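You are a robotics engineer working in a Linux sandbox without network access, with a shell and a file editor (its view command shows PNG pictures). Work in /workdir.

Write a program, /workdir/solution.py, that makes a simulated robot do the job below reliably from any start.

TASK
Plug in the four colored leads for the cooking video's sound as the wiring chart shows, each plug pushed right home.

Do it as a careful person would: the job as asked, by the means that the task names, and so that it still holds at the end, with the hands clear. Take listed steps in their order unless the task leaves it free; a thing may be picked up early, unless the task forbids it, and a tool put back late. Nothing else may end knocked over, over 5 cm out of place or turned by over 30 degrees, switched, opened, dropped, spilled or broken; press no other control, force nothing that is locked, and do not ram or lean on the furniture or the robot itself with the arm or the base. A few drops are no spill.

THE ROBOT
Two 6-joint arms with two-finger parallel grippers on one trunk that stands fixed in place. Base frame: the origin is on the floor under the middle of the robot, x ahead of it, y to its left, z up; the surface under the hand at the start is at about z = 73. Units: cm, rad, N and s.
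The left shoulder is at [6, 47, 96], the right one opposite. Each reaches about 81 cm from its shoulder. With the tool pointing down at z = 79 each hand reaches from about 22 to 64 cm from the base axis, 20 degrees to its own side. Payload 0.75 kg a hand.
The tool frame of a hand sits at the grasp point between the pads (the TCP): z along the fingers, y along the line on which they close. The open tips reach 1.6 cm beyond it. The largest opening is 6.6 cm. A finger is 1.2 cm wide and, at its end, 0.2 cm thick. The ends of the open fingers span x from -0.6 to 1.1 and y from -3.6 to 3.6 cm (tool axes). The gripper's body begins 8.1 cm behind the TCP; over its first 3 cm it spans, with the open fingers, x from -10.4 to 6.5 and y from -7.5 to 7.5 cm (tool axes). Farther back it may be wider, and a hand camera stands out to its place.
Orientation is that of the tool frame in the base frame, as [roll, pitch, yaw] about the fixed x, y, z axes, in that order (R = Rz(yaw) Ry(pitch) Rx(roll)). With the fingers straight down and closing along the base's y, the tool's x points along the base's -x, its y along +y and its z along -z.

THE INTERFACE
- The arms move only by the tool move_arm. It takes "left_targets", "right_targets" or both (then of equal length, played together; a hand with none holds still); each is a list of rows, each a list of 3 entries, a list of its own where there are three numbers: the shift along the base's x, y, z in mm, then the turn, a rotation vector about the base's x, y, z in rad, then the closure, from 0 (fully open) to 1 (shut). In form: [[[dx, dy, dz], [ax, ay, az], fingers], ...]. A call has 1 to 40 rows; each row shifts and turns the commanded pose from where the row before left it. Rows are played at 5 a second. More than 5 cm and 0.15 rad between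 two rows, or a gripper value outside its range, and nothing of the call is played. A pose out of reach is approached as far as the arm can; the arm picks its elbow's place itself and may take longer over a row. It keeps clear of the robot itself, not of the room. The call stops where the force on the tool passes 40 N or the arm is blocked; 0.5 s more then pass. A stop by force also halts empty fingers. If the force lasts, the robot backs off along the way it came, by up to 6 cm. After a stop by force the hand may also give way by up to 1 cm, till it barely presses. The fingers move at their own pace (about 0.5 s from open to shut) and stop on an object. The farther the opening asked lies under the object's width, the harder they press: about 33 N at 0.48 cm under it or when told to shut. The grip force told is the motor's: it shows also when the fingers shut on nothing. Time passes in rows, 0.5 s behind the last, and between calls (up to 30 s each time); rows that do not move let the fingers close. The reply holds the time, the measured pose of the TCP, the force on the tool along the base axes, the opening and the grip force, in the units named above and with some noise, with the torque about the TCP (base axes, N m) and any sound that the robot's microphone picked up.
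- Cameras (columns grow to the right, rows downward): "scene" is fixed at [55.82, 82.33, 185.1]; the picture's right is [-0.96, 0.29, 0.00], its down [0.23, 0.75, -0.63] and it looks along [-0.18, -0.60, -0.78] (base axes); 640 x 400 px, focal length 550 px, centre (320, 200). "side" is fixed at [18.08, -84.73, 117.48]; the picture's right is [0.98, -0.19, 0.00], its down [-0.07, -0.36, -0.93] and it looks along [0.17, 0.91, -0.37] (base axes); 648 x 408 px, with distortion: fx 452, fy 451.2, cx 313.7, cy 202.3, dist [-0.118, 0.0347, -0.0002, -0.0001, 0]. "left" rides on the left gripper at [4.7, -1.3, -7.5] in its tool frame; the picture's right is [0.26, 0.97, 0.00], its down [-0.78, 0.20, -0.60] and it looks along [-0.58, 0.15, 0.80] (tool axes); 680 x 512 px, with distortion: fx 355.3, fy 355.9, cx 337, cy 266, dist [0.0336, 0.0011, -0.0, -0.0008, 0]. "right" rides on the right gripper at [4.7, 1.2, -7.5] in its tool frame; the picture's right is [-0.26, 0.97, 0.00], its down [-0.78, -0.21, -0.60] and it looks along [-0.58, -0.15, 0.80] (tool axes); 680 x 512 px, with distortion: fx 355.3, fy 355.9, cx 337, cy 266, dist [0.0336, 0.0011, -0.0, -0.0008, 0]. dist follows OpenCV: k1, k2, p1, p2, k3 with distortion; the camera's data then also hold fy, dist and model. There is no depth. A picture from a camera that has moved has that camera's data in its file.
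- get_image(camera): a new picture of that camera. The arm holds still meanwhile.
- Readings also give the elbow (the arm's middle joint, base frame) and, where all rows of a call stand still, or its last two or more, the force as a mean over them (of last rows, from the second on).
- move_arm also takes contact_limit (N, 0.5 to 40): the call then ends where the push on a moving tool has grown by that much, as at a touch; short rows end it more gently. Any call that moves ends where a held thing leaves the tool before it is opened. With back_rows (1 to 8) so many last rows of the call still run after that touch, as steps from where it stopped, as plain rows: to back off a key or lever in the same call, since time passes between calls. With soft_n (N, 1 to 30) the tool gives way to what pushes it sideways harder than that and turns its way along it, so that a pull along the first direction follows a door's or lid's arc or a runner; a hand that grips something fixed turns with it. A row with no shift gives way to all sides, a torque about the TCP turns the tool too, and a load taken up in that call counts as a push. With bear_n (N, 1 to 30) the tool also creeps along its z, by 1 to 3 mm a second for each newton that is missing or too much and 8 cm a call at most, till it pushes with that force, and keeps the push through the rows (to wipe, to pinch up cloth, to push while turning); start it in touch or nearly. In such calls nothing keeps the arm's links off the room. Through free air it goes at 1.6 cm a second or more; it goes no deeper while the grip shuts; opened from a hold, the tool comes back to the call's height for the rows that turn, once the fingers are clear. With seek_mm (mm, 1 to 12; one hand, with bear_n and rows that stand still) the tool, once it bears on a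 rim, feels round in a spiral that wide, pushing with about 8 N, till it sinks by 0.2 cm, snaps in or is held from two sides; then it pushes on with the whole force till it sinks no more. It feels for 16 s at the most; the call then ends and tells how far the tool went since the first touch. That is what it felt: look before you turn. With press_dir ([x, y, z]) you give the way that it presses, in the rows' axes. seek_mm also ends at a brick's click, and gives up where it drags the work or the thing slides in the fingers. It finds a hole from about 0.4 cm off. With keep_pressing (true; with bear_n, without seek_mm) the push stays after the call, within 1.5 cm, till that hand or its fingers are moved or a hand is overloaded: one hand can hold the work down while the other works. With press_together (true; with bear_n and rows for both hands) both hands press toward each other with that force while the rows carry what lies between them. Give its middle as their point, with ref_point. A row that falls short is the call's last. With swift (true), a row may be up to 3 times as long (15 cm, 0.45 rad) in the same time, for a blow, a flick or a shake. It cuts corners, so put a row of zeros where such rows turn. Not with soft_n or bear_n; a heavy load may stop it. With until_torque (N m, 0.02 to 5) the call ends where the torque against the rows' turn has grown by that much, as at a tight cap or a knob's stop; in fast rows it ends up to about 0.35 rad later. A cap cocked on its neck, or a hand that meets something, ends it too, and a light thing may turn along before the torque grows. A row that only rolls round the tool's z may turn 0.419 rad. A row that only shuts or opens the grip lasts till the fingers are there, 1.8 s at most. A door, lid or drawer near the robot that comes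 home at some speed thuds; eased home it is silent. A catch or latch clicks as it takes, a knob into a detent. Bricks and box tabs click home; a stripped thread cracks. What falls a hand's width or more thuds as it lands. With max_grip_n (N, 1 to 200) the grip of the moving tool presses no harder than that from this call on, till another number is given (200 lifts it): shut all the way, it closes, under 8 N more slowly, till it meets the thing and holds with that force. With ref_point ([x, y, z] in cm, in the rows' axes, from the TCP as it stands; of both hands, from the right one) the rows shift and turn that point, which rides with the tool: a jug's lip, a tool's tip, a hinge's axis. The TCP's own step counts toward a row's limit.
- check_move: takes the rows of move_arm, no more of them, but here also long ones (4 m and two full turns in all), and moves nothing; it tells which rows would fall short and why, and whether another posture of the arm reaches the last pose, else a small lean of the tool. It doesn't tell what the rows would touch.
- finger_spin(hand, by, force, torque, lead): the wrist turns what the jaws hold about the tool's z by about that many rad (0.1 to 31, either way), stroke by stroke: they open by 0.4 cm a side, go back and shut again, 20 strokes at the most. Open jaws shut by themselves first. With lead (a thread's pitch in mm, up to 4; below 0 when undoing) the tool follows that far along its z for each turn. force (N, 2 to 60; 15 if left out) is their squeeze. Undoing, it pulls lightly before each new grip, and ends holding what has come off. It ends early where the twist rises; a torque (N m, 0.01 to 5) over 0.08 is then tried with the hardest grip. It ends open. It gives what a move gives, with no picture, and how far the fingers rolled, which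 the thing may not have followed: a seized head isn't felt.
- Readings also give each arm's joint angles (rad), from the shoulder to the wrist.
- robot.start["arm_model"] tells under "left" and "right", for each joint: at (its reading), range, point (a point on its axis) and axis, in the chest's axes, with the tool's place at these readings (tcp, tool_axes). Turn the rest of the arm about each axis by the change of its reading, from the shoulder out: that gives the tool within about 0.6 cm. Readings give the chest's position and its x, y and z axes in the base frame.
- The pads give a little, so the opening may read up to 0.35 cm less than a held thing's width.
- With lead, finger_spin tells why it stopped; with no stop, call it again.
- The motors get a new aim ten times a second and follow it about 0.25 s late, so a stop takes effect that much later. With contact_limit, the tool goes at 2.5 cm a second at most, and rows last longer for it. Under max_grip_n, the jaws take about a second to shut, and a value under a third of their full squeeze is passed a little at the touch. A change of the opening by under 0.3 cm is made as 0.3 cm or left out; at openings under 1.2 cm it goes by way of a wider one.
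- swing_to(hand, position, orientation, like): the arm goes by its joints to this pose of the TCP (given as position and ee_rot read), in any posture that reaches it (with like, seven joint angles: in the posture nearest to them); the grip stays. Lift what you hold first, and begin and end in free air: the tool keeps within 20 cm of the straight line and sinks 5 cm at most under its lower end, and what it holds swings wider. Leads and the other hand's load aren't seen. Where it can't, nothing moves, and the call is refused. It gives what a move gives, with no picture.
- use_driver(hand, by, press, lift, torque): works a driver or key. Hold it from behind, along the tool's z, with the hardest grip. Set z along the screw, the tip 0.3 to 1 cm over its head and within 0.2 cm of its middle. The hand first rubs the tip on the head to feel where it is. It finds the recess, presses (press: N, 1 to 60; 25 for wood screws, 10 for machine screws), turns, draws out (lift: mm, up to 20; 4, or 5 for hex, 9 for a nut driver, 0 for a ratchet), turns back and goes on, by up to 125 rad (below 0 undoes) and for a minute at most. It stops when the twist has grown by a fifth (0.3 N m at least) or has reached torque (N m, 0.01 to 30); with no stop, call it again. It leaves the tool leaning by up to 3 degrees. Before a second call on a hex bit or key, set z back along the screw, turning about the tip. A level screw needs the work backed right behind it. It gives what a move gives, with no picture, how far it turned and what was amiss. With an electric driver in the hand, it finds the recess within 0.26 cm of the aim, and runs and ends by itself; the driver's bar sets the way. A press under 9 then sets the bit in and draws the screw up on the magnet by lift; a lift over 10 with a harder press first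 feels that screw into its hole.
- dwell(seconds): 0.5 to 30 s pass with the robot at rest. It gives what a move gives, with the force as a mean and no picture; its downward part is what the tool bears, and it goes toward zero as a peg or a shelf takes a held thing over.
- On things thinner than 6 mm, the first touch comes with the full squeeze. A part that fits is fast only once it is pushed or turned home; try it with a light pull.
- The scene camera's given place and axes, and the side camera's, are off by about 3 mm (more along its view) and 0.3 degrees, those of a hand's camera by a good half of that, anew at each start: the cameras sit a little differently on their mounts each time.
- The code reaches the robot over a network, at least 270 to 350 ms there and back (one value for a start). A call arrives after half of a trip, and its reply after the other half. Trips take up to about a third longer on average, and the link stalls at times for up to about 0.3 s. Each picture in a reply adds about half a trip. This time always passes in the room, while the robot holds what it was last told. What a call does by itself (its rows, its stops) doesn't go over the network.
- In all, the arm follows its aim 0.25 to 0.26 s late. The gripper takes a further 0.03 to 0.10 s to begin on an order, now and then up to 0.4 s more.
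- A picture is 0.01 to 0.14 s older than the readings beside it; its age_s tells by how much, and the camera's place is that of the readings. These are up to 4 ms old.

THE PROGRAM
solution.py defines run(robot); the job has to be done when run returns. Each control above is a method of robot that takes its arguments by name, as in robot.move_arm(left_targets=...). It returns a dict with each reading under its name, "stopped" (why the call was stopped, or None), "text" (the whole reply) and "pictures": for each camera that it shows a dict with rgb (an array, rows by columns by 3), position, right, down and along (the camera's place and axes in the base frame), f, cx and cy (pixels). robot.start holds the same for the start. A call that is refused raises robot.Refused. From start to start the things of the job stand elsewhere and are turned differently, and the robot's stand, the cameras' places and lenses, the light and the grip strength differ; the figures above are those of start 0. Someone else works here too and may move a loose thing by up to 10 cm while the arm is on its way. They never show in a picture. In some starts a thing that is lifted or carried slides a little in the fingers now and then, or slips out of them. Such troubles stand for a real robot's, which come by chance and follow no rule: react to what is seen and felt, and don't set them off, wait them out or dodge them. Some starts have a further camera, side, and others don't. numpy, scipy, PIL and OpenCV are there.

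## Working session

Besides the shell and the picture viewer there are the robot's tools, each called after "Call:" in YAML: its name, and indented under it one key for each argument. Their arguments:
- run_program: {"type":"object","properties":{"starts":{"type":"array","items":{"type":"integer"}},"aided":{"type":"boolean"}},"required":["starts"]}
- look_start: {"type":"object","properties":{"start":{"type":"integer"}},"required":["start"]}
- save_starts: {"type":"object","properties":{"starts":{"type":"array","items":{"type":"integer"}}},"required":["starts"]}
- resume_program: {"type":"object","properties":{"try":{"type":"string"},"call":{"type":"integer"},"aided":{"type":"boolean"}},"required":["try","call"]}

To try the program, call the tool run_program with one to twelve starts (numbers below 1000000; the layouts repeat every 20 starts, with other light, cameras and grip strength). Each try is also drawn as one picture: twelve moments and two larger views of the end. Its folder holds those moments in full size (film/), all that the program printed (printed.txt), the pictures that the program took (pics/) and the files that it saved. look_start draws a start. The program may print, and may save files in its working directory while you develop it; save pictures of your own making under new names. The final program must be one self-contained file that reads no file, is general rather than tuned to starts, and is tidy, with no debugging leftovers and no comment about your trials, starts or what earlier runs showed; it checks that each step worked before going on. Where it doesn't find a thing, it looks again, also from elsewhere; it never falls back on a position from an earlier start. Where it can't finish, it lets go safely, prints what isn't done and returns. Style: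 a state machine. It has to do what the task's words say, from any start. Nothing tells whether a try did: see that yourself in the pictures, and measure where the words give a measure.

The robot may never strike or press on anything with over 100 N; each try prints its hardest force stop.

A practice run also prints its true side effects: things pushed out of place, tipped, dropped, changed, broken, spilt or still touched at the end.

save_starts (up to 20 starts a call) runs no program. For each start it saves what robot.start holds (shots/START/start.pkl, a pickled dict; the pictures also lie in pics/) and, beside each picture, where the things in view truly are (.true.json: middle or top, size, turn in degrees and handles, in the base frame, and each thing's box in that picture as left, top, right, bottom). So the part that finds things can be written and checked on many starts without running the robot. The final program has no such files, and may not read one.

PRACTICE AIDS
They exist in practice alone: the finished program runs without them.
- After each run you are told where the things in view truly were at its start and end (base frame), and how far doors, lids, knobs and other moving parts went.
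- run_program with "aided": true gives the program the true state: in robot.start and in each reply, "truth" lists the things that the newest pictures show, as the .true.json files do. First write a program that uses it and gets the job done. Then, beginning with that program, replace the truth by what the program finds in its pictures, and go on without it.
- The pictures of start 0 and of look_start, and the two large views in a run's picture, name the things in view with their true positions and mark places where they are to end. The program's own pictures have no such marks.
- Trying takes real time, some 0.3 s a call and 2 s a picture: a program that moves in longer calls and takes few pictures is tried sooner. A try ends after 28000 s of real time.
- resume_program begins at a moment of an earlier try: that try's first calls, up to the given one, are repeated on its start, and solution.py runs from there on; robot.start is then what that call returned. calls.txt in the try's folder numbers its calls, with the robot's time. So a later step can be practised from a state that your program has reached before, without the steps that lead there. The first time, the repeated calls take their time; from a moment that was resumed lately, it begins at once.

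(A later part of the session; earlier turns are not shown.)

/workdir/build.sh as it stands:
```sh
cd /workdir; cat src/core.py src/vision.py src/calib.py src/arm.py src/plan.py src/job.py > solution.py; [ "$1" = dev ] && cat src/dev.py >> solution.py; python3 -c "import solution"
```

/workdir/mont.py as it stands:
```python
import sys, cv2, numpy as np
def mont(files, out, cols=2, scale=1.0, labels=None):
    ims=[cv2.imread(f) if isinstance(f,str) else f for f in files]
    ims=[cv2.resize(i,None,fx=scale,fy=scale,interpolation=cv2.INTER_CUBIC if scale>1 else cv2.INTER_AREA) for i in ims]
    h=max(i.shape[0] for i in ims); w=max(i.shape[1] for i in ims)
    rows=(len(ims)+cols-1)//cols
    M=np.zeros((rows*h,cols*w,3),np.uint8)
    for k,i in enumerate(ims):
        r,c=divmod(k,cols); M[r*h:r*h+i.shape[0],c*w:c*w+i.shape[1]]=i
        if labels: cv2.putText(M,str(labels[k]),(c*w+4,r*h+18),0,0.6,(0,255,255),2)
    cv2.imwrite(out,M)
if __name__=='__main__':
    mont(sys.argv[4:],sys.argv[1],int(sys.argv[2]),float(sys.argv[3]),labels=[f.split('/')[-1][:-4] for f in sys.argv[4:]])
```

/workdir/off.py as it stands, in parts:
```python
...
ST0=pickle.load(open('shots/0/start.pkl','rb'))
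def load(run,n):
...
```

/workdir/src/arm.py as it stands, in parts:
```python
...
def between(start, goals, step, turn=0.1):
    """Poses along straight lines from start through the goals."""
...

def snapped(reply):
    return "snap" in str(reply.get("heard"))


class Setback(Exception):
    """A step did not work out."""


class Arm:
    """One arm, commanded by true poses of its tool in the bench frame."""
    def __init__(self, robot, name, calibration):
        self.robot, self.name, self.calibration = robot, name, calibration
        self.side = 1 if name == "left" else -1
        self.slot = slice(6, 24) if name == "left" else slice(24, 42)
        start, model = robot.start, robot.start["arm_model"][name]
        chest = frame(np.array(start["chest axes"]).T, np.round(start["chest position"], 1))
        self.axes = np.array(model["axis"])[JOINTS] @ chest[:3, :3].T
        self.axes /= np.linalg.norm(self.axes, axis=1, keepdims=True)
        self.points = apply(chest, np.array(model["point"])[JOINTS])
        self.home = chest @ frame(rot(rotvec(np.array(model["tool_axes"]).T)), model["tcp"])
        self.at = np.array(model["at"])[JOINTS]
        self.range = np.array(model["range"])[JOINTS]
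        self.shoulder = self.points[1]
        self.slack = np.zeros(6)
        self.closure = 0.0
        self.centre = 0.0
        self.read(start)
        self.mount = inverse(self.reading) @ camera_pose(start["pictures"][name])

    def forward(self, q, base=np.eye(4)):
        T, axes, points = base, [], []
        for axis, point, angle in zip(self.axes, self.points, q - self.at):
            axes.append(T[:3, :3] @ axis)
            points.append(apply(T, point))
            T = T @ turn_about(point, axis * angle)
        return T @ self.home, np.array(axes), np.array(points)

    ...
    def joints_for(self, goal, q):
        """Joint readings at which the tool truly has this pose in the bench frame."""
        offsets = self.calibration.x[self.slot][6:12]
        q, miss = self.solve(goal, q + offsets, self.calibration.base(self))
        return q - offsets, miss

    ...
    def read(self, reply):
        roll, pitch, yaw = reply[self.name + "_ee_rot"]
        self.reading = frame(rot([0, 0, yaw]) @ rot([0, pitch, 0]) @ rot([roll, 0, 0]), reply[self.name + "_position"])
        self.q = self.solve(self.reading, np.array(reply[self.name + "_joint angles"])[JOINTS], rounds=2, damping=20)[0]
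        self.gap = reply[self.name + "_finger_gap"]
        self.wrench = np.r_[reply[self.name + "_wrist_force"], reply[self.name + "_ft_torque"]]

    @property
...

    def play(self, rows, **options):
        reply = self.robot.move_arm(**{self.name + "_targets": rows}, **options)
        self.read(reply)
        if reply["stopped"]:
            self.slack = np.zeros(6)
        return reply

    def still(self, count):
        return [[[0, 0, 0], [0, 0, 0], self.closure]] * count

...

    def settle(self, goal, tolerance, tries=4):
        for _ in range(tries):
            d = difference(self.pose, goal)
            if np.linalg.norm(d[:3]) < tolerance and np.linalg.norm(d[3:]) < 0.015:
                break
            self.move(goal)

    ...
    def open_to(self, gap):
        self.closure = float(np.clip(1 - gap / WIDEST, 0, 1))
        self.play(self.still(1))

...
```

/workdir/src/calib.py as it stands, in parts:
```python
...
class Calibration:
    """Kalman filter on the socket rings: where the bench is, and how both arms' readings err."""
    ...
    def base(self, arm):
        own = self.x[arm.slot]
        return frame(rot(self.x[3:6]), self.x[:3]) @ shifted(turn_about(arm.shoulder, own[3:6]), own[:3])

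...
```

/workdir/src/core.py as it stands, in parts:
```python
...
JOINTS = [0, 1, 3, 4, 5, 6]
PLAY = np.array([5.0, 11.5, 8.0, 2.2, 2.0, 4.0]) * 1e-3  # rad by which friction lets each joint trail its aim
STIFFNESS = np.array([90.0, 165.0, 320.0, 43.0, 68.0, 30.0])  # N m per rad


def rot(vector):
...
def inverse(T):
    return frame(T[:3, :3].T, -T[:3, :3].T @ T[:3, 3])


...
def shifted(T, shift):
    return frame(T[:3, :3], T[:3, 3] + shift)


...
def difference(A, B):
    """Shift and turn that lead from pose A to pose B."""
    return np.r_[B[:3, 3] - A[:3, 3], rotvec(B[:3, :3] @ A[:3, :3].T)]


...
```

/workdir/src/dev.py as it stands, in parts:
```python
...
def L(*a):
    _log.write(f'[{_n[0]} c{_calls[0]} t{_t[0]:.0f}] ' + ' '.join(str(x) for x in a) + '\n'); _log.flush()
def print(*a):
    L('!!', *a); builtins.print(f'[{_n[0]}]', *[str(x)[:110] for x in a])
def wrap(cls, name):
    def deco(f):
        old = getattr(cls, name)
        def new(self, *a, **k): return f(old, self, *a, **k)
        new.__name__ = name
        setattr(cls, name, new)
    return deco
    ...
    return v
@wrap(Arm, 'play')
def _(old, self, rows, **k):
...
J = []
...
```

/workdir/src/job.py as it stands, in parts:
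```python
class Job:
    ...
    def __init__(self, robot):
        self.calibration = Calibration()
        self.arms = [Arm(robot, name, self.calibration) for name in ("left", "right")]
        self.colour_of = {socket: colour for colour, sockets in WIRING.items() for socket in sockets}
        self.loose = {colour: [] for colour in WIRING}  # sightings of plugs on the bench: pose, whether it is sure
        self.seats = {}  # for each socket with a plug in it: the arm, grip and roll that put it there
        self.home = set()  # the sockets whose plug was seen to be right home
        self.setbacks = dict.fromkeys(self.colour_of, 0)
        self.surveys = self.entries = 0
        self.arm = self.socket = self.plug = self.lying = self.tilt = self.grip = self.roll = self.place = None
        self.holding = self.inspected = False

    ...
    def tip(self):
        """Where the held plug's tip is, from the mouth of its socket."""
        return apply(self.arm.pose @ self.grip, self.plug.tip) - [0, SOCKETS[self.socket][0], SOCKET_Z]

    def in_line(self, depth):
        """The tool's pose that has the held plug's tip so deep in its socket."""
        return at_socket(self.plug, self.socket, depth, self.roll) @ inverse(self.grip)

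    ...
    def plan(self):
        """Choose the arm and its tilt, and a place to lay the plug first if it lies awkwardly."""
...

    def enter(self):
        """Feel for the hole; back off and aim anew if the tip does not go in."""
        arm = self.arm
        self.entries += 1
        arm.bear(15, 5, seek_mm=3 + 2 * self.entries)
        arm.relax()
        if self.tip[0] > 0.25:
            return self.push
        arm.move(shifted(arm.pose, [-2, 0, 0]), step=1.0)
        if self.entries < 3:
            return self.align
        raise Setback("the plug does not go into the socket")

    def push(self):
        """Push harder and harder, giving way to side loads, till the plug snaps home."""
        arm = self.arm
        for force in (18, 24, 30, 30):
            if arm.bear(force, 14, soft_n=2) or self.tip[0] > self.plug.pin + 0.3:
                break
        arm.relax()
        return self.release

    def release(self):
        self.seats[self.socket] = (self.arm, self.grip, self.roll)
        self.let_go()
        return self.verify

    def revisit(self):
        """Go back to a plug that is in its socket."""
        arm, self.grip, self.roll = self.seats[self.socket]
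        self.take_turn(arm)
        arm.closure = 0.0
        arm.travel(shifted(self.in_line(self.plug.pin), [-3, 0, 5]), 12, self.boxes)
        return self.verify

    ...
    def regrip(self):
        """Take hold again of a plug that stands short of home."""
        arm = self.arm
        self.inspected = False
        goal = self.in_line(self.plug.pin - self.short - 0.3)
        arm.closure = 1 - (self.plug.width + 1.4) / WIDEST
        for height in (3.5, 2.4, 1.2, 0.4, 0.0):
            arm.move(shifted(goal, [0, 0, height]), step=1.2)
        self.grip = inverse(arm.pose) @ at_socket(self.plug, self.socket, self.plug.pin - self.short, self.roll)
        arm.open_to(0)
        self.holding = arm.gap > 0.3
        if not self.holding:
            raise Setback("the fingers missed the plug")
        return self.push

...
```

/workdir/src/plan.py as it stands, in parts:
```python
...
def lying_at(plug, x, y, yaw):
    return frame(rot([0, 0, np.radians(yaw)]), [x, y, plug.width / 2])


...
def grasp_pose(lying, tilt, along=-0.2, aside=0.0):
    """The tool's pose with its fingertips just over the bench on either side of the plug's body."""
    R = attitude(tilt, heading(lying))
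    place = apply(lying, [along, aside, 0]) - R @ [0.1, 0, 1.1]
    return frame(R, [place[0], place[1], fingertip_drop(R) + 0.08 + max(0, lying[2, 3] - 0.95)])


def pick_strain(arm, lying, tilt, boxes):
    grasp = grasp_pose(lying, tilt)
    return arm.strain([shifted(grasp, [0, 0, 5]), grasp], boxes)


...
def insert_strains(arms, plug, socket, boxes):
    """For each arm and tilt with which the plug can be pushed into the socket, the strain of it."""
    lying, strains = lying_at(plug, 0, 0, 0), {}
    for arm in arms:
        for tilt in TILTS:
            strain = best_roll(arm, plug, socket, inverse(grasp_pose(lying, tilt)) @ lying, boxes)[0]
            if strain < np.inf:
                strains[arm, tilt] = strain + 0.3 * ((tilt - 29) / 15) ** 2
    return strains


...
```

Call:
resume_program:
  try: "runs/011_start0"
  call: 230

```text
start 0: the program ran to its end; ended at 489 s after 24 calls; force stops 12, the hardest at 40 N; side effects: av green lead b is still touched; picture: runs/013_start0/film.png
truly, at the start (base frame, cm): red lead middle [24.9, 27.4, 73.1]; red plug middle [36.7, 32.1, 73.7], turned -86.0 degrees; red plug middle [37.2, 24.1, 73.7], turned -86.0 degrees; blue lead middle [29.2, 7.8, 73.4]; blue plug middle [42.0, 14.8, 73.7], turned -77.0 degrees; blue plug middle [40.4, 5.7, 73.8], turned -80.0 degrees; green lead middle [33.5, -5.4, 73.3]; green plug middle [45.5, -6.2, 73.6], turned -112.0 degrees; green plug middle [42.3, -13.5, 73.6], turned -113.0 degrees; yellow lead middle [27.8, -23.8, 73.2]; yellow plug middle [39.0, -27.6, 73.6], turned -128.0 degrees; yellow plug middle [34.1, -33.8, 73.6], turned -128.0 degrees; mixer line knob middle [57.0, 0.9, 81.4], turned to 0.0 degrees (shut 0.0, open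 270.0); mixer phones knob middle [57.0, 4.9, 81.4], turned to 0.0 degrees (shut 0.0, open 270.0); second mixer knob middle [57.0, 8.8, 81.4], turned to 0.0 degrees (shut 0.0, open 270.0); first mixer knob middle [57.0, 12.8, 81.4], turned to 0.0 degrees (shut 0.0, open 270.0)
truly, at the end (base frame, cm): red lead middle [40.7, 23.9, 74.8]; red plug middle [52.3, 35.0, 77.6], turned -90.0 degrees; red plug middle [52.3, 14.0, 77.6], turned -90.0 degrees; blue lead middle [40.3, 17.2, 74.8]; blue plug middle [52.3, 24.0, 77.6], turned -90.0 degrees; blue plug middle [52.3, 9.0, 77.6], turned -90.0 degrees; green lead middle [40.1, -8.1, 74.8]; green plug middle [51.0, -1.0, 77.6], turned -89.0 degrees; green plug middle [51.5, -15.3, 77.5], turned -90.0 degrees; yellow lead middle [27.8, -23.8, 73.2]; yellow plug middle [39.0, -27.6, 73.6], turned -128.0 degrees; yellow plug middle [34.1, -33.8, 73.6], turned -128.0 degrees; mixer line knob middle [57.0, 0.9, 81.4], turned to 0.0 degrees (shut 0.0, open 270.0); mixer phones knob middle [57.0, 4.9, 81.4], turned to 0.0 degrees (shut 0.0, open 270.0); second mixer knob middle [57.0, 8.8, 81.4], turned to 0.0 degrees (shut 0.0, open 270.0); first mixer knob middle [57.0, 12.8, 81.4], turned to 0.0 degrees (shut 0.0, open 270.0)
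truly, parts that move: mixer line knob turns from 0 (shut) to 270 (open) degrees: 0 at the start, 0 to 0 on the way, 0 at the end; mixer phones knob turns from 0 (shut) to 270 (open) degrees: 0 at the start, 0 to 0 on the way, 0 at the end; second mixer knob turns from 0 (shut) to 270 (open) degrees: 0 at the start, 0 to 0 on the way, 0 at the end; first mixer knob turns from 0 (shut) to 270 (open) degrees: 0 at the start, 0 to 0 on the way, 0 at the end
(6, 0, 0) [-0.    0.02  0.01] [-0.   0.1  0.2] [-9. -3. -0.] [ 0.  -0.  -0.1]
(12, 0, 0) [ 0.01  0.03 -0.01] [0.  0.  0.4] [-10.   2.   3.] [-0.2  0.2 -0.4]
(16, 0, 0) [0.   0.04 0.  ] [-0.   0.   0.6] [-16.   0.   1.] [-0.3  0.2 -0.4]
(12, 8, 0) [ 0.01  0.04 -0.05] [0.1 0.  0.6] [-14.  -8.   3.] [-0.4  0.4 -0.5]
(16, 14, 0) [ 0.03  0.06 -0.11] [0.3 0.  1. ] [-20. -13.   6.] [-0.8  0.4 -0.7]
(20, 18, 0) [ 0.04  0.09 -0.15] [0.4 0.1 1.5] [-24. -18.   9.] [-1.   0.4 -0.8]
(8, 0, 0) [ 0.    0.03 -0.07] [0.4 0.  1.5] [-11.  -1.   4.] [-0.   0.2 -0.2]
(6, -6, 0) [-0.   -0.   -0.02] [0.2 0.1 1.3] [-6.  6.  2.] [0.1 0.2 0. ]
(6, -10, 0) [-0.03 -0.04  0.03] [0.1 0.2 1.3] [-5. 10. -4.] [ 0.3 -0.   0.2]
(6, 0, 0) [-0.   -0.04 -0.02] [0.1 0.2 1.2] [-11.  -3.   0.] [ 0.  -0.  -0.1]
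(6, 0, 8) [-0.01 -0.02 -0.04] [0.1 0.2 1.3] [-6.  2. -5.] [-0.2  0.3 -0.3]
(6, 0, 14) [-0.02  0.   -0.04] [0.1 0.2 1.4] [ -9.  -2. -11.] [-0.1  0.2 -0.2]
(6, 0, 18) [-0.03  0.02 -0.02] [0.1 0.1 1.3] [ -8.   2. -15.] [-0.3  0.6 -0.3]
(6, 0, 0) [-0.   -0.02  0.01] [0.1 0.1 1.3] [-9. -3.  2.] [-0.1  0.  -0.1]
(6, 0, -8) [ 0.02 -0.05  0.01] [0.1 0.1 1.3] [-8. -1.  9.] [-0.1 -0.1 -0.1]
(6, 0, -14) [ 0.04 -0.09 -0.05] [0.1 0.1 1.3] [-9. -4. 17.] [ 0.1 -0.2 -0.1]
(6, 0, -18) [ 0.04 -0.09 -0.08] [0.4 0.3 0.9] [-6. -0. 18.] [-0.  -0.2 -0.2]
(6, 0, 0) [-0.01 -0.02 -0.14] [0.4 0.4 1. ] [-7.  1.  2.] [-0.2  0.1 -0.2]
(0, 0, 0) [-0.01 -0.04 -0.14] [0.3 0.4 0.9] [-2. -3.  1.] [ 0.1  0.  -0.1]
(0, 10, 0) [ 0.01 -0.04 -0.18] [0.5 0.4 0.8] [ -4. -15.   2.] [-0.1 -0.1 -0.4]
(0, 15, 0) [-0.   -0.02 -0.18] [0.7 0.5 0.9] [ -5. -18.   6.] [-0.6  0.1 -0.7]
(0, 0, 0) [-0.02 -0.01 -0.12] [0.6 0.3 1. ] [2. 3. 3.] [-0.1  0.  -0.1]
```

```bash
cd /workdir && cat > a3.py <<'E'
from off import *
class R: start=ST0
a=Arm(R,'right',Calibration())
log=pickle.load(open('runs/013_start0/k.pkl','rb'))
X=[];Y=[]
for q,lead,w,s in log:
    T,ax,pt=a.forward(q); J=np.c_[np.cross(ax,T[:3,3]-pt)/100,ax]
    X.append(lead);Y.append(-J@w)
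X,Y=np.array(X),np.array(Y)
for j in range(6):
    p=np.polyfit(X[:,j],Y[:,j],1); print(j,p,np.std(Y[:,j]-np.polyval(p,X[:,j])).round(3),np.std(Y[:,j]).round(2))
E
python3 a3.py; cat > src/exp.py <<'E'

np.set_printoptions(suppress=True,precision=2,linewidth=200)
def run(robot):
    robot.start['pictures']=robot.get_image(camera='right')['pictures']
    a=Arm(robot,'right',Calibration()); a.closure=1.0
    ref=a.forward(np.array([0.91827,0.92698,1.11367,-0.50019,0.69747,1.24442]))[0]
    cmd=a.reading.copy(); K=np.array([78,200,300,52,56,30.])
    def goto(lead,n=3):
        nonlocal cmd
        goal=a.forward(a.q+lead)[0]
        aims=[cmd]+between(cmd,[goal],1.5,0.05); cmd=goal
        steps=[difference(b,c) for b,c in zip(aims,aims[1:])]
        r=a.play([[list(d[:3]*10),list(d[3:]),1.0] for d in steps]+a.still(n))
        if r['stopped']: cmd=a.reading.copy()
        print('   rows',len(steps),'tcp lead',np.linalg.norm(goal[:3,3]-a.reading[:3,3]).round(1),(lead*1e3).round(),(r['stopped'] or '')[:70],r.get('heard'),r['time_s'])
        return r
    for F in [(14,0,0),(18,0,0),(20,2,0),(22,4,0),(24,4,0),(26,4,0),(28,4,0),(30,4,0),(32,4,0),(35,4,0)]:
        T,ax,pt=a.forward(a.q); point=T[:3,3]+[2.5,0,-1.2]
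        r=goto(np.cross(ax,point-pt)@F/100/K)
        d=difference(ref,a.forward(a.q)[0])
        print(F,d[:3],np.degrees(d[3:]).round(1),a.wrench[:3].round(),a.wrench[3:].round(1))
        if snapped(r): break
E
cat src/core.py src/vision.py src/calib.py src/arm.py src/exp.py > solution.py
```

```text
0 [76.5  -0.17] 0.595 2.98
1 [180.07   0.77] 1.111 3.93
2 [248.9   -0.28] 1.136 3.2
3 [51.06 -0.04] 0.177 0.73
4 [72.03 -0.18] 0.417 1.79
5 [16.54 -0.13] 0.069 0.09
```

Call:
resume_program:
  try: "runs/011_start0"
  call: 164

```text
start 0: the program ran to its end; ended at 326 s after 4 calls; force stops 0; side effects: av green lead a is still touched; picture: runs/014_start0/film.png
truly, at the start (base frame, cm): red lead middle [24.9, 27.4, 73.1]; red plug middle [36.7, 32.1, 73.7], turned -86.0 degrees; red plug middle [37.2, 24.1, 73.7], turned -86.0 degrees; blue lead middle [29.2, 7.8, 73.4]; blue plug middle [42.0, 14.8, 73.7], turned -77.0 degrees; blue plug middle [40.4, 5.7, 73.8], turned -80.0 degrees; green lead middle [33.5, -5.4, 73.3]; green plug middle [45.5, -6.2, 73.6], turned -112.0 degrees; green plug middle [42.3, -13.5, 73.6], turned -113.0 degrees; yellow lead middle [27.8, -23.8, 73.2]; yellow plug middle [39.0, -27.6, 73.6], turned -128.0 degrees; yellow plug middle [34.1, -33.8, 73.6], turned -128.0 degrees; mixer line knob middle [57.0, 0.9, 81.4], turned to 0.0 degrees (shut 0.0, open 270.0); mixer phones knob middle [57.0, 4.9, 81.4], turned to 0.0 degrees (shut 0.0, open 270.0); second mixer knob middle [57.0, 8.8, 81.4], turned to 0.0 degrees (shut 0.0, open 270.0); first mixer knob middle [57.0, 12.8, 81.4], turned to 0.0 degrees (shut 0.0, open 270.0)
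truly, at the end (base frame, cm): red lead middle [40.7, 23.9, 74.8]; red plug middle [52.3, 35.0, 77.6], turned -90.0 degrees; red plug middle [52.3, 14.0, 77.6], turned -90.0 degrees; blue lead middle [40.3, 17.2, 74.8]; blue plug middle [52.3, 24.0, 77.6], turned -90.0 degrees; blue plug middle [52.3, 9.0, 77.6], turned -90.0 degrees; green lead middle [35.8, -4.4, 74.2]; green plug middle [51.4, -1.0, 77.5], turned -89.0 degrees; green plug middle [42.3, -13.5, 73.6], turned -113.0 degrees; yellow lead middle [27.8, -23.8, 73.2]; yellow plug middle [39.0, -27.6, 73.6], turned -128.0 degrees; yellow plug middle [34.1, -33.8, 73.6], turned -128.0 degrees; mixer line knob middle [57.0, 0.9, 81.4], turned to 0.0 degrees (shut 0.0, open 270.0); mixer phones knob middle [57.0, 4.9, 81.4], turned to 0.0 degrees (shut 0.0, open 270.0); second mixer knob middle [57.0, 8.8, 81.4], turned to 0.0 degrees (shut 0.0, open 270.0); first mixer knob middle [57.0, 12.8, 81.4], turned to 0.0 degrees (shut 0.0, open 270.0)
truly, parts that move: mixer line knob turns from 0 (shut) to 270 (open) degrees: 0 at the start, 0 to 0 on the way, 0 at the end; mixer phones knob turns from 0 (shut) to 270 (open) degrees: 0 at the start, 0 to 0 on the way, 0 at the end; second mixer knob turns from 0 (shut) to 270 (open) degrees: 0 at the start, 0 to 0 on the way, 0 at the end; first mixer knob turns from 0 (shut) to 270 (open) degrees: 0 at the start, 0 to 0 on the way, 0 at the end
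   rows 4 tcp lead 5.8 [-83.  -8.  -9. -33. -18.  -1.]  None 322.1
(14, 0, 0) [ 1.35  0.   -0.1 ] [-1.1  1.8  1.1] [-18.  -6.   1.] [ 0.1  0.2 -0. ]
   rows 2 tcp lead 7.4 [-107.  -11.  -12.  -42.  -23.   -1.]  None 323.9
(18, 0, 0) [ 1.39  0.01 -0.09] [-1.1  1.8  1.2] [-19.   0.   0.] [-0.2  0.3 -0.1]
   rows 1 tcp lead 7.2 [-106.  -13.  -14.  -44.  -33.   -2.]  snap 325.5
(20, 2, 0) [ 1.69  0.01 -0.11] [-0.4  1.4  1.2] [-13.   4.  -3.] [-0.2  0.6 -0.2]
```

```bash
cd /workdir && cat > a4.py <<'E'
from off import *
import sys
for run in sys.argv[1:]:
    M=pickle.load(open(glob.glob('runs/'+run+'*')[0]+'/moves.pkl','rb'))
    for hand in('left','right'):
        R=[m for m in M if m[0]==hand]
        q0,s0,qg,q,s=[np.array([m[k] for m in R]) for k in range(1,6)]
        d=qg-q0; e=(q-qg)*np.sign(d); small=np.abs(d).max(1)<0.06
        print(run,hand,len(R),small.sum())
        for j in range(6):
            ok=small&(np.abs(d[:,j])>5e-4)
            same=ok&(s0[:,j]*np.sign(d[:,j])>0.95*PLAY[j]); rev=ok&(s0[:,j]*np.sign(d[:,j])<-0.95*PLAY[j]); mid=ok&~same&~rev
            f=lambda m:'%3d %s'%(m.sum(),np.percentile(e[m,j]*1e3,[10,50,90]).round(1) if m.any() else '')
            print('  ',j,'same',f(same),' rev',f(rev),' mid',f(mid),' big',f(~small))
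E
python3 a4.py 011_start0 011_start4
```

```text
011_start0 left 76 41
   0 same  25 [-1.8 -0.3  2.1]  rev   8 [-1.3  1.8  2.6]  mid   2 [-0.3  1.1  2.5]  big  35 [-6.6 -0.5  8.4]
   1 same  31 [-4.4 -0.1  2.4]  rev  10 [-10.4  -1.4   1.9]  mid   0   big  35 [-4.8  2.4 13.1]
   2 same  22 [-6.9 -0.5  4.2]  rev  15 [1.8 3.7 6.6]  mid   1 [0. 0. 0.]  big  35 [-15.   -0.1  10.3]
   3 same  24 [-9.4  3.1 12.3]  rev  16 [-3.8  4.   8.9]  mid   0   big  35 [-15.3   7.9  26.8]
   4 same  25 [-5.1 -0.4  3.6]  rev  12 [2.1 4.9 8. ]  mid   1 [-1.4 -1.4 -1.4]  big  35 [-8.7  3.6 15.6]
   5 same  30 [-4.8  1.7  7.1]  rev  10 [-8.8  1.7  7. ]  mid   0   big  35 [-19.6   0.3  23.3]
011_start0 right 114 71
   0 same  26 [-1.9  0.4  2.4]  rev  29 [-0.7  1.5  2.8]  mid   3 [-1.1 -0.1  0.2]  big  43 [-6.   3.   7.1]
   1 same  56 [-3.7 -0.4  3.3]  rev  15 [-12.1  -7.6  -1.2]  mid   0   big  43 [-9.   1.9 17.2]
   2 same  31 [-2.9  1.   7.8]  rev  32 [-2.8  2.6 10.2]  mid   2 [-3.1 -1.8 -0.6]  big  43 [-25.2  -3.3   6. ]
   3 same  46 [-6.3  0.2  7.6]  rev  24 [-3.7  3.3  8. ]  mid   0   big  43 [-9.1 -0.9 17.8]
   4 same  49 [-5.7  1.3  6.9]  rev  18 [-2.5  3.9  9.8]  mid   2 [-3.  -2.  -0.9]  big  43 [-8.3  3.9 13.2]
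   5 same  54 [-6.5 -0.4 11.1]  rev  13 [-7.7  1.6  8.7]  mid   1 [-3.9 -3.9 -3.9]  big  43 [-11.    1.4  14.7]
011_start4 left 81 49
   0 same  27 [-2.1 -0.2  3. ]  rev  11 [-3.2 -0.6  1.4]  mid   2 [-0.3 -0.1  0.2]  big  32 [-5.1 -0.3  5.9]
   1 same  37 [-2.8  0.2  3.2]  rev  12 [-4.8 -1.3  3.2]  mid   0   big  32 [-3.1  4.9 11.1]
   2 same  24 [-3.7  0.8  5.7]  rev  24 [-1.6  5.   9. ]  mid   1 [-6. -6. -6.]  big  32 [-16.7  -2.7   7. ]
   3 same  35 [-5.4  2.3 11.7]  rev  14 [-8.  -0.3  6.6]  mid   0   big  32 [-15.8   2.5  13.2]
   4 same  27 [-2.8  1.9  5.7]  rev  17 [-5.5 -0.2  6.9]  mid   1 [-8.8 -8.8 -8.8]  big  32 [-5.5  1.2 14.4]
   5 same  39 [-7.5  2.3 13.5]  rev   9 [-6.8 -3.3  9.7]  mid   0   big  32 [-19.9  -3.    8.8]
011_start4 right 89 54
   0 same  32 [-1.4 -0.1  1.7]  rev  15 [-0.3  1.4  5.4]  mid   2 [-1.5 -0.2  1.1]  big  35 [-2.5  0.7  6. ]
   1 same  42 [-3.3 -0.2  2.3]  rev  12 [-5.1 -1.1  1.4]  mid   0   big  35 [-3.9  3.5 17.7]
   2 same  30 [-4.6 -0.2  4.8]  rev  21 [-3.   2.2  6.4]  mid   1 [-1.4 -1.4 -1.4]  big  35 [-17.7  -3.7  11.5]
   3 same  39 [-7.6  0.1  9.6]  rev  14 [-4.3  3.9  5.7]  mid   0   big  35 [-12.9   1.5  14. ]
   4 same  30 [-3.3  0.4  5.1]  rev  20 [-0.5  3.5  9. ]  mid   0   big  35 [-7.8  3.4 11.4]
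   5 same  40 [-7.7 -0.9  9.9]  rev  14 [-4.9 -2.1  2.4]  mid   0   big  35 [-11.3   0.5  16.7]
```

```bash
cd /workdir && python3 - <<'E'
def sub(f,a,b):
    s=open(f).read(); assert s.count(a)==1,(f,a,s.count(a)); open(f,'w').write(s.replace(a,b))
def cut(f,a,b,new):
    s=open(f).read(); i=s.index(a); j=s.index(b,i); open(f,'w').write(s[:i]+new+s[j:])
sub('src/core.py','[90.0, 165.0, 320.0, 43.0, 68.0, 30.0]','[77.0, 185.0, 260.0, 51.0, 70.0, 20.0]')
sub('src/core.py','[5.0, 11.5, 8.0, 2.2, 2.0, 4.0]','[4.5, 12.5, 6.5, 1.2, 0.6, 3.5]')
cut('src/arm.py','def snapped','class Setback','')
sub('src/arm.py','''        self.slack = np.zeros(6)
        self.closure = 0.0
        self.centre = 0.0
        self.read(start)
''','''        self.sag, self.slack = np.zeros(6), np.zeros(6)  # by how much each joint trails its aim: by weight, by friction
        self.closure = 0.0
        self.centre = 0.0  # where the fingers meet, along the tool's y
        self.read(start)
        self.aim = self.reading
''')
sub('src/arm.py','''        self.wrench = np.r_[reply[self.name + "_wrist_force"], reply[self.name + "_ft_torque"]]\n''','')
cut('src/arm.py','    def play(self','    def settle','''    def play(self, aims, rest):
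        """Lead the commanded pose through these aims, then keep it for so many rows."""
        aims = between(self.aim, aims, 4.5, 0.14) if aims else []
        aims += (aims or [self.aim])[-1:] * rest
        for first in range(0, len(aims), 40):
            rows = []
            for aim in aims[first:first + 40]:
                d, self.aim = difference(self.aim, aim), aim
                rows.append([list(d[:3] * 10), list(d[3:]), self.closure])
            reply = self.robot.move_arm(**{self.name + "_targets": rows})
            self.read(reply)
            if reply["stopped"]:
                self.aim = self.reading
                break
        return reply

    def move(self, *goals, step=3.0):
        """Straight through the given poses; each joint is aimed ahead by what it is known to trail."""
        path = [self.q]
        for pose in between(self.pose, goals, step):
            path.append(self.joints_for(pose, path[-1])[0])
        slack, aims = self.slack, []
        for before, after in zip(path, path[1:]):
            slack = np.where(np.abs(after - before) > 4e-4, PLAY * np.sign(after - before), slack)
            aims.append(self.forward(after + self.sag + slack)[0])
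        stopped = self.play(aims, 1)["stopped"]
        if stopped or np.linalg.norm(difference(self.pose, goals[-1])[:3]) > 2.5:
            raise Setback(stopped or "the arm did not get to its goal")
        lead = path[-1] + self.sag + slack - self.q
        self.slack = np.where(np.abs(self.q - path[0]) > 0.002, slack, np.clip(lead - self.sag, -PLAY, PLAY))
        self.sag = lead - self.slack

    def press(self, force, point):
        """Aim the soft joints so that they push along x at the point with this force (N).  True if something snaps."""
        _, axes, points = self.forward(self.q + self.calibration.x[self.slot][6:12], self.calibration.base(self))
        give = np.cross(axes, point - points) / 100 / STIFFNESS[:, None]
        excess = give[0, 0] * force - np.clip(give[0, 0] * force, -MOST_LEAD, MOST_LEAD)
        lead = give @ [force, -excess / give[0, 1], 0]
        aim = self.forward(self.q + self.sag + self.slack + lead)[0]
        return "snap" in str(self.play(between(self.aim, [aim], 1.5, 0.05), 3).get("heard"))

    def relax(self):
        self.press(0, self.pose[:3, 3])

''')
sub('src/arm.py','self.play(self.still(1))','self.play([], 1)')
sub('src/core.py','''# N m per rad\n''','''# N m per rad
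MOST_LEAD = 0.11  # rad by which the waist may be aimed ahead before the arm counts as blocked
''')
cut('src/job.py','    def enter(self)','    def release','''    def enter(self):
        """Slide the pin into the hole; back off and aim anew if it does not go in."""
        arm = self.arm
        self.entries += 1
        for depth in (0.15, 0.55):
            arm.move(self.in_line(depth), step=1.0)
        if self.tip[0] > 0.3:
            while self.tip[0] < 0.5 * self.plug.pin:
                depth = self.tip[0]
                arm.move(shifted(arm.pose, [0.5, 0, 0]), step=1.0)
                if self.tip[0] < depth + 0.2:
                    break
            return self.push
        arm.move(shifted(arm.pose, [-2, 0, 0]), step=1.0)
        if self.entries < 4:
            return self.align
        raise Setback("the plug does not go into the socket")

    def push(self):
        """Push straight, harder and harder, till the plug snaps home."""
        arm = self.arm
        for force in (8, 14, 19, 24, 29, 34, 40, 46):
            if arm.press(force, (arm.pose @ self.grip)[:3, 3]) or self.tip[0] > self.plug.pin + 0.4:
                break
        arm.relax()
        return self.release

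''')
sub('src/job.py','self.seats[self.socket] = (self.arm, self.grip, self.roll)','self.seats[self.socket] = (self.arm, self.tilt, self.roll)')
sub('src/job.py','the arm, grip and roll that','the arm, tilt and roll that')
sub('src/job.py','''        arm, self.grip, self.roll = self.seats[self.socket]
''','''        arm, self.tilt, self.roll = self.seats[self.socket]
        self.grip = usual_grip(self.plug, self.tilt)
''')
sub('src/job.py','''        goal = self.in_line(self.plug.pin - self.short - 0.3)
''','''        self.grip = shifted(usual_grip(self.plug, self.tilt), [0, arm.centre, -0.4])
        goal = self.in_line(self.plug.pin - self.short)
''')
sub('src/plan.py','''def pick_strain''','''def usual_grip(plug, tilt):
    """The plug's pose in the tool frame when it is taken from the bench with this tilt."""
    lying = lying_at(plug, 0, 0, 0)
    return inverse(grasp_pose(lying, tilt)) @ lying


def pick_strain''')
sub('src/plan.py','''    lying, strains = lying_at(plug, 0, 0, 0), {}
''','''    strains = {}
''')
sub('src/plan.py','inverse(grasp_pose(lying, tilt)) @ lying, boxes)[0]','usual_grip(plug, tilt), boxes)[0]')
cut('src/dev.py',"@wrap(Arm, 'play')","J = []",'''@wrap(Arm, 'read')
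def _(old, self, r):
    old(self, r); _t[0] = r['time_s']; self.reply = r; self.wrench = np.r_[r[self.name + '_wrist_force'], r[self.name + '_ft_torque']]
    if r is self.robot.start: return
    _calls[0] += 1
    if r['stopped']: L('   stop', r['stopped'][:100])
    if r.get('heard') and r['heard'] != 'snap': L('   heard', r['heard'])
@wrap(Arm, 'move')
def _(old, self, *g, **k):
    q0, s0 = self.q.copy(), self.slack.copy(); old(self, *g, **k)
    _moves.append((self.name, q0, s0, self.joints_for(g[-1], self.q)[0], self.q.copy(), self.slack.copy(), len(g), self.gap, self.wrench, self.sag.copy()))
_press = []
@wrap(Arm, 'press')
def _(old, self, force, point):
    s = old(self, force, point)
    if force: _press.append('%d:%.2f(%d)%s' % (force, J[0].plug.pin - J[0].tip[0], np.linalg.norm(self.wrench[:3]), '*' * s))
    return s
@wrap(Job, 'push')
def _(old, self):
    p0, t0 = self.arm.pose, self.tip; _press.clear(); r = old(self)
    L('   push from', t0, *_press, 'to', self.tip, 'turn', np.degrees(difference(p0, self.arm.pose)[3:]).round(1)); return r
@wrap(Job, 'enter')
def _(old, self):
    t0 = self.tip; r = old(self)
    if r != self.push: L('   MISS from', t0)
    return r
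''')
E
sh build.sh dev
```

```text
(no output)
```

Call:
run_program:
  starts: [0,6]

```text
start 0: the program ran to its end; ended at 656 s after 411 calls; force stops 0; side effects: none; picture: runs/015_start0/film.png
truly, at the start (base frame, cm): red lead middle [24.9, 27.4, 73.1]; red plug middle [36.7, 32.1, 73.7], turned -86.0 degrees; red plug middle [37.2, 24.1, 73.7], turned -86.0 degrees; blue lead middle [29.2, 7.8, 73.4]; blue plug middle [42.0, 14.8, 73.7], turned -77.0 degrees; blue plug middle [40.4, 5.7, 73.8], turned -80.0 degrees; green lead middle [33.5, -5.4, 73.3]; green plug middle [45.5, -6.2, 73.6], turned -112.0 degrees; green plug middle [42.3, -13.5, 73.6], turned -113.0 degrees; yellow lead middle [27.8, -23.8, 73.2]; yellow plug middle [39.0, -27.6, 73.6], turned -128.0 degrees; yellow plug middle [34.1, -33.8, 73.6], turned -128.0 degrees; mixer line knob middle [57.0, 0.9, 81.4], turned to 0.0 degrees (shut 0.0, open 270.0); mixer phones knob middle [57.0, 4.9, 81.4], turned to 0.0 degrees (shut 0.0, open 270.0); second mixer knob middle [57.0, 8.8, 81.4], turned to 0.0 degrees (shut 0.0, open 270.0); first mixer knob middle [57.0, 12.8, 81.4], turned to 0.0 degrees (shut 0.0, open 270.0)
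truly, at the end (base frame, cm): red lead middle [40.5, 23.7, 74.8]; red plug middle [52.2, 35.0, 77.6], turned -88.0 degrees; red plug middle [52.2, 14.0, 77.6], turned -90.0 degrees; blue lead middle [40.3, 17.1, 74.8]; blue plug middle [52.2, 24.0, 77.6], turned -90.0 degrees; blue plug middle [52.3, 9.0, 77.6], turned -90.0 degrees; green lead middle [40.3, -8.0, 74.9]; green plug middle [51.5, -1.0, 77.6], turned -90.0 degrees; green plug middle [51.5, -15.3, 77.6], turned -90.0 degrees; yellow lead middle [40.6, -17.8, 75.3]; yellow plug middle [51.3, -6.0, 77.6], turned -89.0 degrees; yellow plug middle [51.3, -29.7, 77.6], turned -89.0 degrees; bean jar middle [30.6, -47.5, 78.2], turned -107.0 degrees; bean jar middle [30.6, -56.5, 78.2], turned -90.0 degrees; bean jar middle [30.6, -65.5, 78.2], turned -73.0 degrees; jar rack middle [48.3, -60.0, 79.2], turned -90.0 degrees
truly, parts that move: mixer line knob turns from 0 (shut) to 270 (open) degrees: 0 at the start, 0 to 0 on the way, 0 at the end; mixer phones knob turns from 0 (shut) to 270 (open) degrees: 0 at the start, 0 to 0 on the way, 0 at the end; second mixer knob turns from 0 (shut) to 270 (open) degrees: 0 at the start, 0 to 0 on the way, 0 at the end; first mixer knob turns from 0 (shut) to 270 (open) degrees: 0 at the start, 0 to 0 on the way, 0 at the end
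[31] mixer LINE: the arm did not get to its goal
[54] regrip red microphone OUT
[58] mixer LINE: the arm did not get to its goal
[67] mixer LINE: the arm did not get to its goal

start 6: the program ran to its end; ended at 628 s after 389 calls; force stops 5, the hardest at 40 N; side effects: none; picture: runs/015_start6/film.png
truly, at the start (base frame, cm): red lead middle [28.2, 24.8, 73.3]; red plug middle [40.7, 27.1, 73.7], turned -98.0 degrees; red plug middle [39.6, 19.2, 73.7], turned -98.0 degrees; blue lead middle [27.8, 4.0, 73.3]; blue plug middle [38.0, 10.4, 73.7], turned -74.0 degrees; blue plug middle [40.9, 3.0, 73.7], turned -79.0 degrees; green lead middle [33.8, -13.6, 73.3]; green plug middle [40.5, -4.3, 73.6], turned -57.0 degrees; green plug middle [45.6, -10.3, 73.6], turned -55.0 degrees; yellow lead middle [32.5, -28.3, 73.3]; yellow plug middle [44.1, -26.1, 73.6], turned -101.0 degrees; yellow plug middle [42.9, -34.0, 73.6], turned -99.0 degrees; first mixer knob middle [57.0, 7.8, 81.4], turned to 0.0 degrees (shut 0.0, open 270.0); second mixer knob middle [57.0, 3.9, 81.4], turned to 0.0 degrees (shut 0.0, open 270.0); mixer phones knob middle [57.1, -0.1, 81.4], turned to 0.0 degrees (shut 0.0, open 270.0); mixer line knob middle [57.1, -4.1, 81.4], turned to 0.0 degrees (shut 0.0, open 270.0)
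truly, at the end (base frame, cm): red lead middle [43.4, 23.3, 76.2]; red plug middle [52.2, 30.0, 77.6], turned -90.0 degrees; red plug middle [52.3, 9.0, 77.6], turned -90.0 degrees; blue lead middle [40.3, 11.6, 74.9]; blue plug middle [52.3, 19.0, 77.6], turned -90.0 degrees; blue plug middle [52.3, 4.0, 77.6], turned -90.0 degrees; green lead middle [42.7, -7.4, 75.5]; green plug middle [51.5, -6.0, 77.6], turned -90.0 degrees; green plug middle [51.5, -20.3, 77.6], turned -90.0 degrees; yellow lead middle [40.8, -21.8, 75.0]; yellow plug middle [51.3, -11.0, 77.6], turned -90.0 degrees; yellow plug middle [51.3, -34.7, 77.6], turned -90.0 degrees; bean jar middle [30.6, -52.5, 78.2], turned -107.0 degrees; bean jar middle [30.6, -61.5, 78.2], turned -90.0 degrees; bean jar middle [30.6, -70.5, 78.2], turned -73.0 degrees; vented sprouter lid middle [47.8, 61.2, 74.5], turned 1.0 degrees
truly, parts that move: first mixer knob turns from 0 (shut) to 270 (open) degrees: 0 at the start, 0 to 0 on the way, 0 at the end; second mixer knob turns from 0 (shut) to 270 (open) degrees: 0 at the start, 0 to 0 on the way, 0 at the end; mixer phones knob turns from 0 (shut) to 270 (open) degrees: 0 at the start, 0 to 0 on the way, 0 at the end; mixer line knob turns from 0 (shut) to 270 (open) degrees: 0 at the start, 0 to 0 on the way, 0 at the end
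[16] regrip red microphone OUT
[29] regrip blue microphone OUT
```

```bash
cd /workdir && for r in 015_start0 015_start6; do cut -c1-210 runs/$r/log.txt | grep -v 'grip True' | grep -v 'align roll' | awk '!/short/ || !/ -?0\.0[0-9]? share/'; done; python3 a4.py 015_start0 | head -14
```

```text
[12 c27 t46] red microphone OUT left tilt 29 at [-17.   18.1   0.7] 4 
[15 c60 t96]    push from [ 1.99 -0.04 -0.13] 8:0.92(12) 14:0.89(15) 19:0.77(18) 24:0.59(19) 29:0.47(24) 34:0.31(27) 40:0.19(32) 46:0.04(37) to [ 3.    0.24 -0.04] turn [ 1.  -0.6  2.7]
[16 c64 t101]    short red microphone OUT 0.18 share 0.92
[16 c64 t101] mixer MIC 1 left tilt 35 at [-16.4  10.1   0.8] 4 
[17 c66 t108] mixer MIC 1 left tilt 8 at [-16.   10.7   0.7] -26 
[20 c94 t152]    push from [ 1.15 -0.04 -0.05] 8:1.19(9) 14:0.93(29) 19:0.35(27) 24:0.02(34)* to [ 2.99 -0.11  0.03] turn [-1.  -2.1 -2.2]
[21 c98 t156] blue microphone OUT left tilt 41 at [-11.7   0.6   0.8] 12 
[24 c127 t200]    push from [ 1.79  0.07 -0.04] 8:0.97(12) 14:0.81(17) 19:0.50(17) 24:0.19(21) 29:-0.08(25)* to [ 3.13 -0.08  0.  ] turn [ 0.1 -0.9 -2.7]
[25 c131 t204] mixer MIC 2 left tilt 29 at [-13.4  -8.5   0.8] 10 
[29 c155 t242]    MISS from [-0.26  0.12  0.02]
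[30 c172 t268]    push from [ 1.26 -0.08 -0.12] 8:1.13(17) 14:0.96(28) 19:0.35(28) 24:-0.09(35)* to [ 3.09 -0.1  -0.09] turn [-0.1 -1.4 -1.6]
[31 c177 t279] mixer LINE right tilt 29 at [ -7.4 -20.1   0.7] -22 
[31 c178 t283] !! mixer LINE: the arm did not get to its goal
[32 c183 t290] mixer LINE right tilt 29 at [ -7.6 -20.3   0.7] -25 
[35 c208 t328]    push from [ 0.87  0.04 -0.03] 8:0.40(19) 14:-0.06(26)* to [ 1.47  0.06 -0.09] turn [ 0.3 -0.4  0.5]
[36 c212 t333] monitor AUDIO right tilt 29 at [-10.6 -27.4   0.7] -23 
[39 c238 t373]    push from [ 0.76 -0.01 -0.04] 8:0.50(17) 14:0.38(23) 19:-0.04(24)* to [ 1.47 -0.03 -0.01] turn [-0.2 -0.4  0.9]
[40 c242 t378] mixer POWER right tilt 29 at [-13.7 -41.6   0.6] -38 
[43 c264 t411]    MISS from [-0.26 -0.08 -0.01]
[44 c275 t426]    MISS from [-0.21 -0.05 -0.03]
[45 c285 t439]    MISS from [-0.35  0.13 -0.04]
[46 c303 t465]    push from [ 0.51  0.07 -0.05] 8:0.38(26) 14:-0.04(19)* to [ 1.08  0.05 -0.02] turn [ 0.2 -1.2  0.5]
[47 c307 t470] battery 12 V right tilt 29 at [-18.7 -47.9   0.6] -38 
[51 c331 t509]    MISS from [-0.25 -0.06 -0.08]
[52 c344 t527]    push from [0.62 0.01 0.04] 8:0.27(24) 14:-0.07(21)* to [1.1  0.02 0.04] turn [-0.4  0.   0.5]
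[54 c351 t540]    short red microphone OUT 0.31 share 0.94
[54 c351 t540] !! regrip red microphone OUT
[54 c361 t556]    push from [ 2.7 -0.   0. ] 8:0.29(14) 14:0.23(18) 19:0.11(19)* to [2.9  0.03 0.01] turn [-0.2  0.3 -0.3]
[56 c367 t565]    short mixer MIC 1 0.12 share 0.91
[58 c373 t582] !! mixer LINE: the arm did not get to its goal
[65 c391 t612]    short mixer MIC 1 0.1 share 0.90
[67 c397 t629] !! mixer LINE: the arm did not get to its goal
[72 c411 t656] end dict_values([1, 0, 0, 0, 3, 0, 0, 0])
[12 c27 t47] red microphone OUT left tilt 35 at [-13.   18.3   0.7] -7 
[15 c58 t98]    stop stopped in row 4 (left hand): the force on the tool passed its limit at 40 N (the readings are from 
[15 c59 t100]    stop stopped in row 8 (left hand): the force on the tool passed its limit at 40 N (the readings are from 
[15 c60 t102]    push from [ 1.64 -0.03 -0.1 ] 8:1.17(11) 14:1.10(17) 19:1.01(20) 24:0.93(23) 29:0.87(30) 34:0.74(37) 40:0.63(2) 46:0.34(2) to [ 2.74  0.14 -0.15] turn [ 0.1 -0.2  2.6]
[16 c64 t107]    short red microphone OUT 0.55 share 0.89
[16 c64 t107] !! regrip red microphone OUT
[16 c78 t131]    push from [ 2.5  -0.02  0.05] 8:0.50(11) 14:0.45(13) 19:0.40(16) 24:0.26(17) 29:0.22(21) 34:0.14(25) 40:-0.02(28)* to [3.06 0.15 0.27] turn [ 0.  -1.6  1. ]
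[17 c82 t135] mixer MIC 1 left tilt 35 at [-14.   10.3   0.8] -8 
[18 c84 t142] mixer MIC 1 left tilt 15 at [-13.5  11.    0.7] -34 
[21 c117 t194]    push from [ 1.12  0.02 -0.04] 8:1.39(14) 14:1.06(25) 19:0.61(21) 24:-0.07(29)* to [ 3.07 -0.04  0.01] turn [-0.6 -2.7 -1.5]
[22 c121 t198] blue microphone OUT left tilt 41 at [-15.7   1.1   0.7] 15 
[28 c156 t254]    stop stopped in row 4 (left hand): the force on the tool passed its limit at 40 N (the readings are from 
[28 c157 t256]    stop stopped in row 8 (left hand): the force on the tool passed its limit at 40 N (the readings are from 
[28 c158 t258]    stop stopped in row 7 (left hand): the force on the tool passed its limit at 40 N (the readings are from 
[28 c159 t260]    push from [ 0.43 -0.12 -0.29] 8:2.56(25) 14:1.52(12) 19:1.28(28) 24:1.02(31) 29:0.54(32) 34:0.33(1) 40:-0.26(2) 46:-0.54(2) to [ 3.56 -0.11  0.45] turn [-0.8 -2.4 -1.5]
[29 c163 t265]    short blue microphone OUT 0.28 share 0.51
[29 c163 t265] !! regrip blue microphone OUT
[29 c174 t284]    push from [ 2.72  0.02 -0.04] 8:0.27(13) 14:0.24(17) 19:0.21(21) 24:0.00(23)* to [3.   0.06 0.01] turn [ 1.3 -0.4 -0.5]
[30 c178 t288] mixer MIC 2 left tilt 29 at [-12.8  -6.1   0.8] 11 
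[34 c208 t337]    push from [ 1.8  -0.05 -0.05] 8:0.88(15) 14:0.26(16) 19:-0.06(25)* to [ 3.06 -0.02 -0.07] turn [-0.2 -0.6 -0.6]
[35 c213 t348] mixer LINE right tilt 22 at [-12.4 -13.5   0.7] 33 
[38 c235 t383]    MISS from [-0.27 -0.01  0.03]
[39 c249 t403]    push from [ 0.86 -0.02 -0.06] 8:0.32(11) 14:-0.16(14)* to [ 1.53 -0.02 -0.02] turn [ 0.5 -0.8  0.8]
[40 c253 t409] monitor AUDIO right tilt 22 at [ -7.2 -19.4   0.7] 34 
[43 c278 t449]    push from [ 0.93  0.01 -0.07] 8:0.34(19) 14:-0.15(26)* to [ 1.53  0.02 -0.1 ] turn [ 0.2 -0.3  1.2]
[44 c282 t454] mixer POWER right tilt 35 at [ -8.6 -35.1   0.7] -11 
[47 c304 t487]    MISS from [-0.33  0.05 -0.08]
[48 c324 t514]    MISS from [-0.19 -0.09  0.07]
[49 c337 t533]    push from [ 0.46 -0.    0.01] 8:0.35(18) 14:-0.07(24)* to [ 1.05 -0.02 -0.03] turn [ 0.5 -0.7  0. ]
[50 c341 t537] battery 12 V right tilt 35 at [ -9.8 -43.1   0.7] -8 
[54 c366 t577]    push from [ 0.66 -0.03 -0.04] 8:-0.01(16)* to [ 1.09 -0.01 -0.06] turn [0.1 0.3 0.1]
[58 c377 t599]    short blue microphone OUT 0.11 share 0.72
[63 c389 t628] end dict_values([1, 0, 1, 0, 0, 0, 0, 0])
015_start0 left 117 70
   0 same  47 [-4.2 -0.4  2.8]  rev  18 [-1.6  0.9  3.2]  mid   1 [-1.6 -1.6 -1.6]  big  47 [-5.   0.9  9.8]
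   1 same  59 [-2.7  0.2  3.4]  rev  10 [-5.8 -2.  -0.5]  mid   0   big  47 [-2.7  3.3 14.3]
   2 same  49 [-5.4 -0.6  4.8]  rev  17 [-6.7  0.6  2.8]  mid   1 [-4.4 -4.4 -4.4]  big  47 [-21.7  -5.1  12.3]
   3 same  41 [-6.6  2.3  9.6]  rev  25 [-2.6  2.4 13.8]  mid   1 [-21.4 -21.4 -21.4]  big  47 [-15.1   1.6  32.6]
   4 same  48 [-3.5  0.3  6. ]  rev  17 [-6.  -1.5  5.4]  mid   3 [-5.  -0.5  2.5]  big  47 [-11.    0.4  17.7]
   5 same  52 [-8.3  0.6 12. ]  rev  17 [-6.2 -1.   7.9]  mid   0   big  47 [-17.    2.5  27.3]
015_start0 right 141 97
   0 same  70 [-3.4 -0.1  2. ]  rev  19 [-1.3  1.6  5.1]  mid   1 [1.3 1.3 1.3]  big  44 [-4.   3.1  8.3]
   1 same  75 [-3.6 -0.1  2.7]  rev  22 [-6.9 -2.8  3. ]  mid   0   big  44 [-12.    0.5   9.7]
   2 same  70 [-6.2 -0.9  3.9]  rev  23 [-11.4  -1.5   5. ]  mid   2 [-11.5  -8.5  -5.6]  big  44 [-26.6 -12.2   6.8]
   3 same  62 [-4.3  2.7  6.9]  rev  31 [-3.1  2.3 11.7]  mid   1 [1.6 1.6 1.6]  big  44 [-15.5   3.   12.5]
   4 same  67 [-4.2  0.9  9.1]  rev  29 [-8.5 -0.4  3.7]  mid   0   big  44 [-15.1   0.9  17.3]
   5 same  78 [-7.4  0.8  7.5]  rev  19 [-3.5  0.4 13. ]  mid   0   big  44 [-9.9  5.1 20.7]
```

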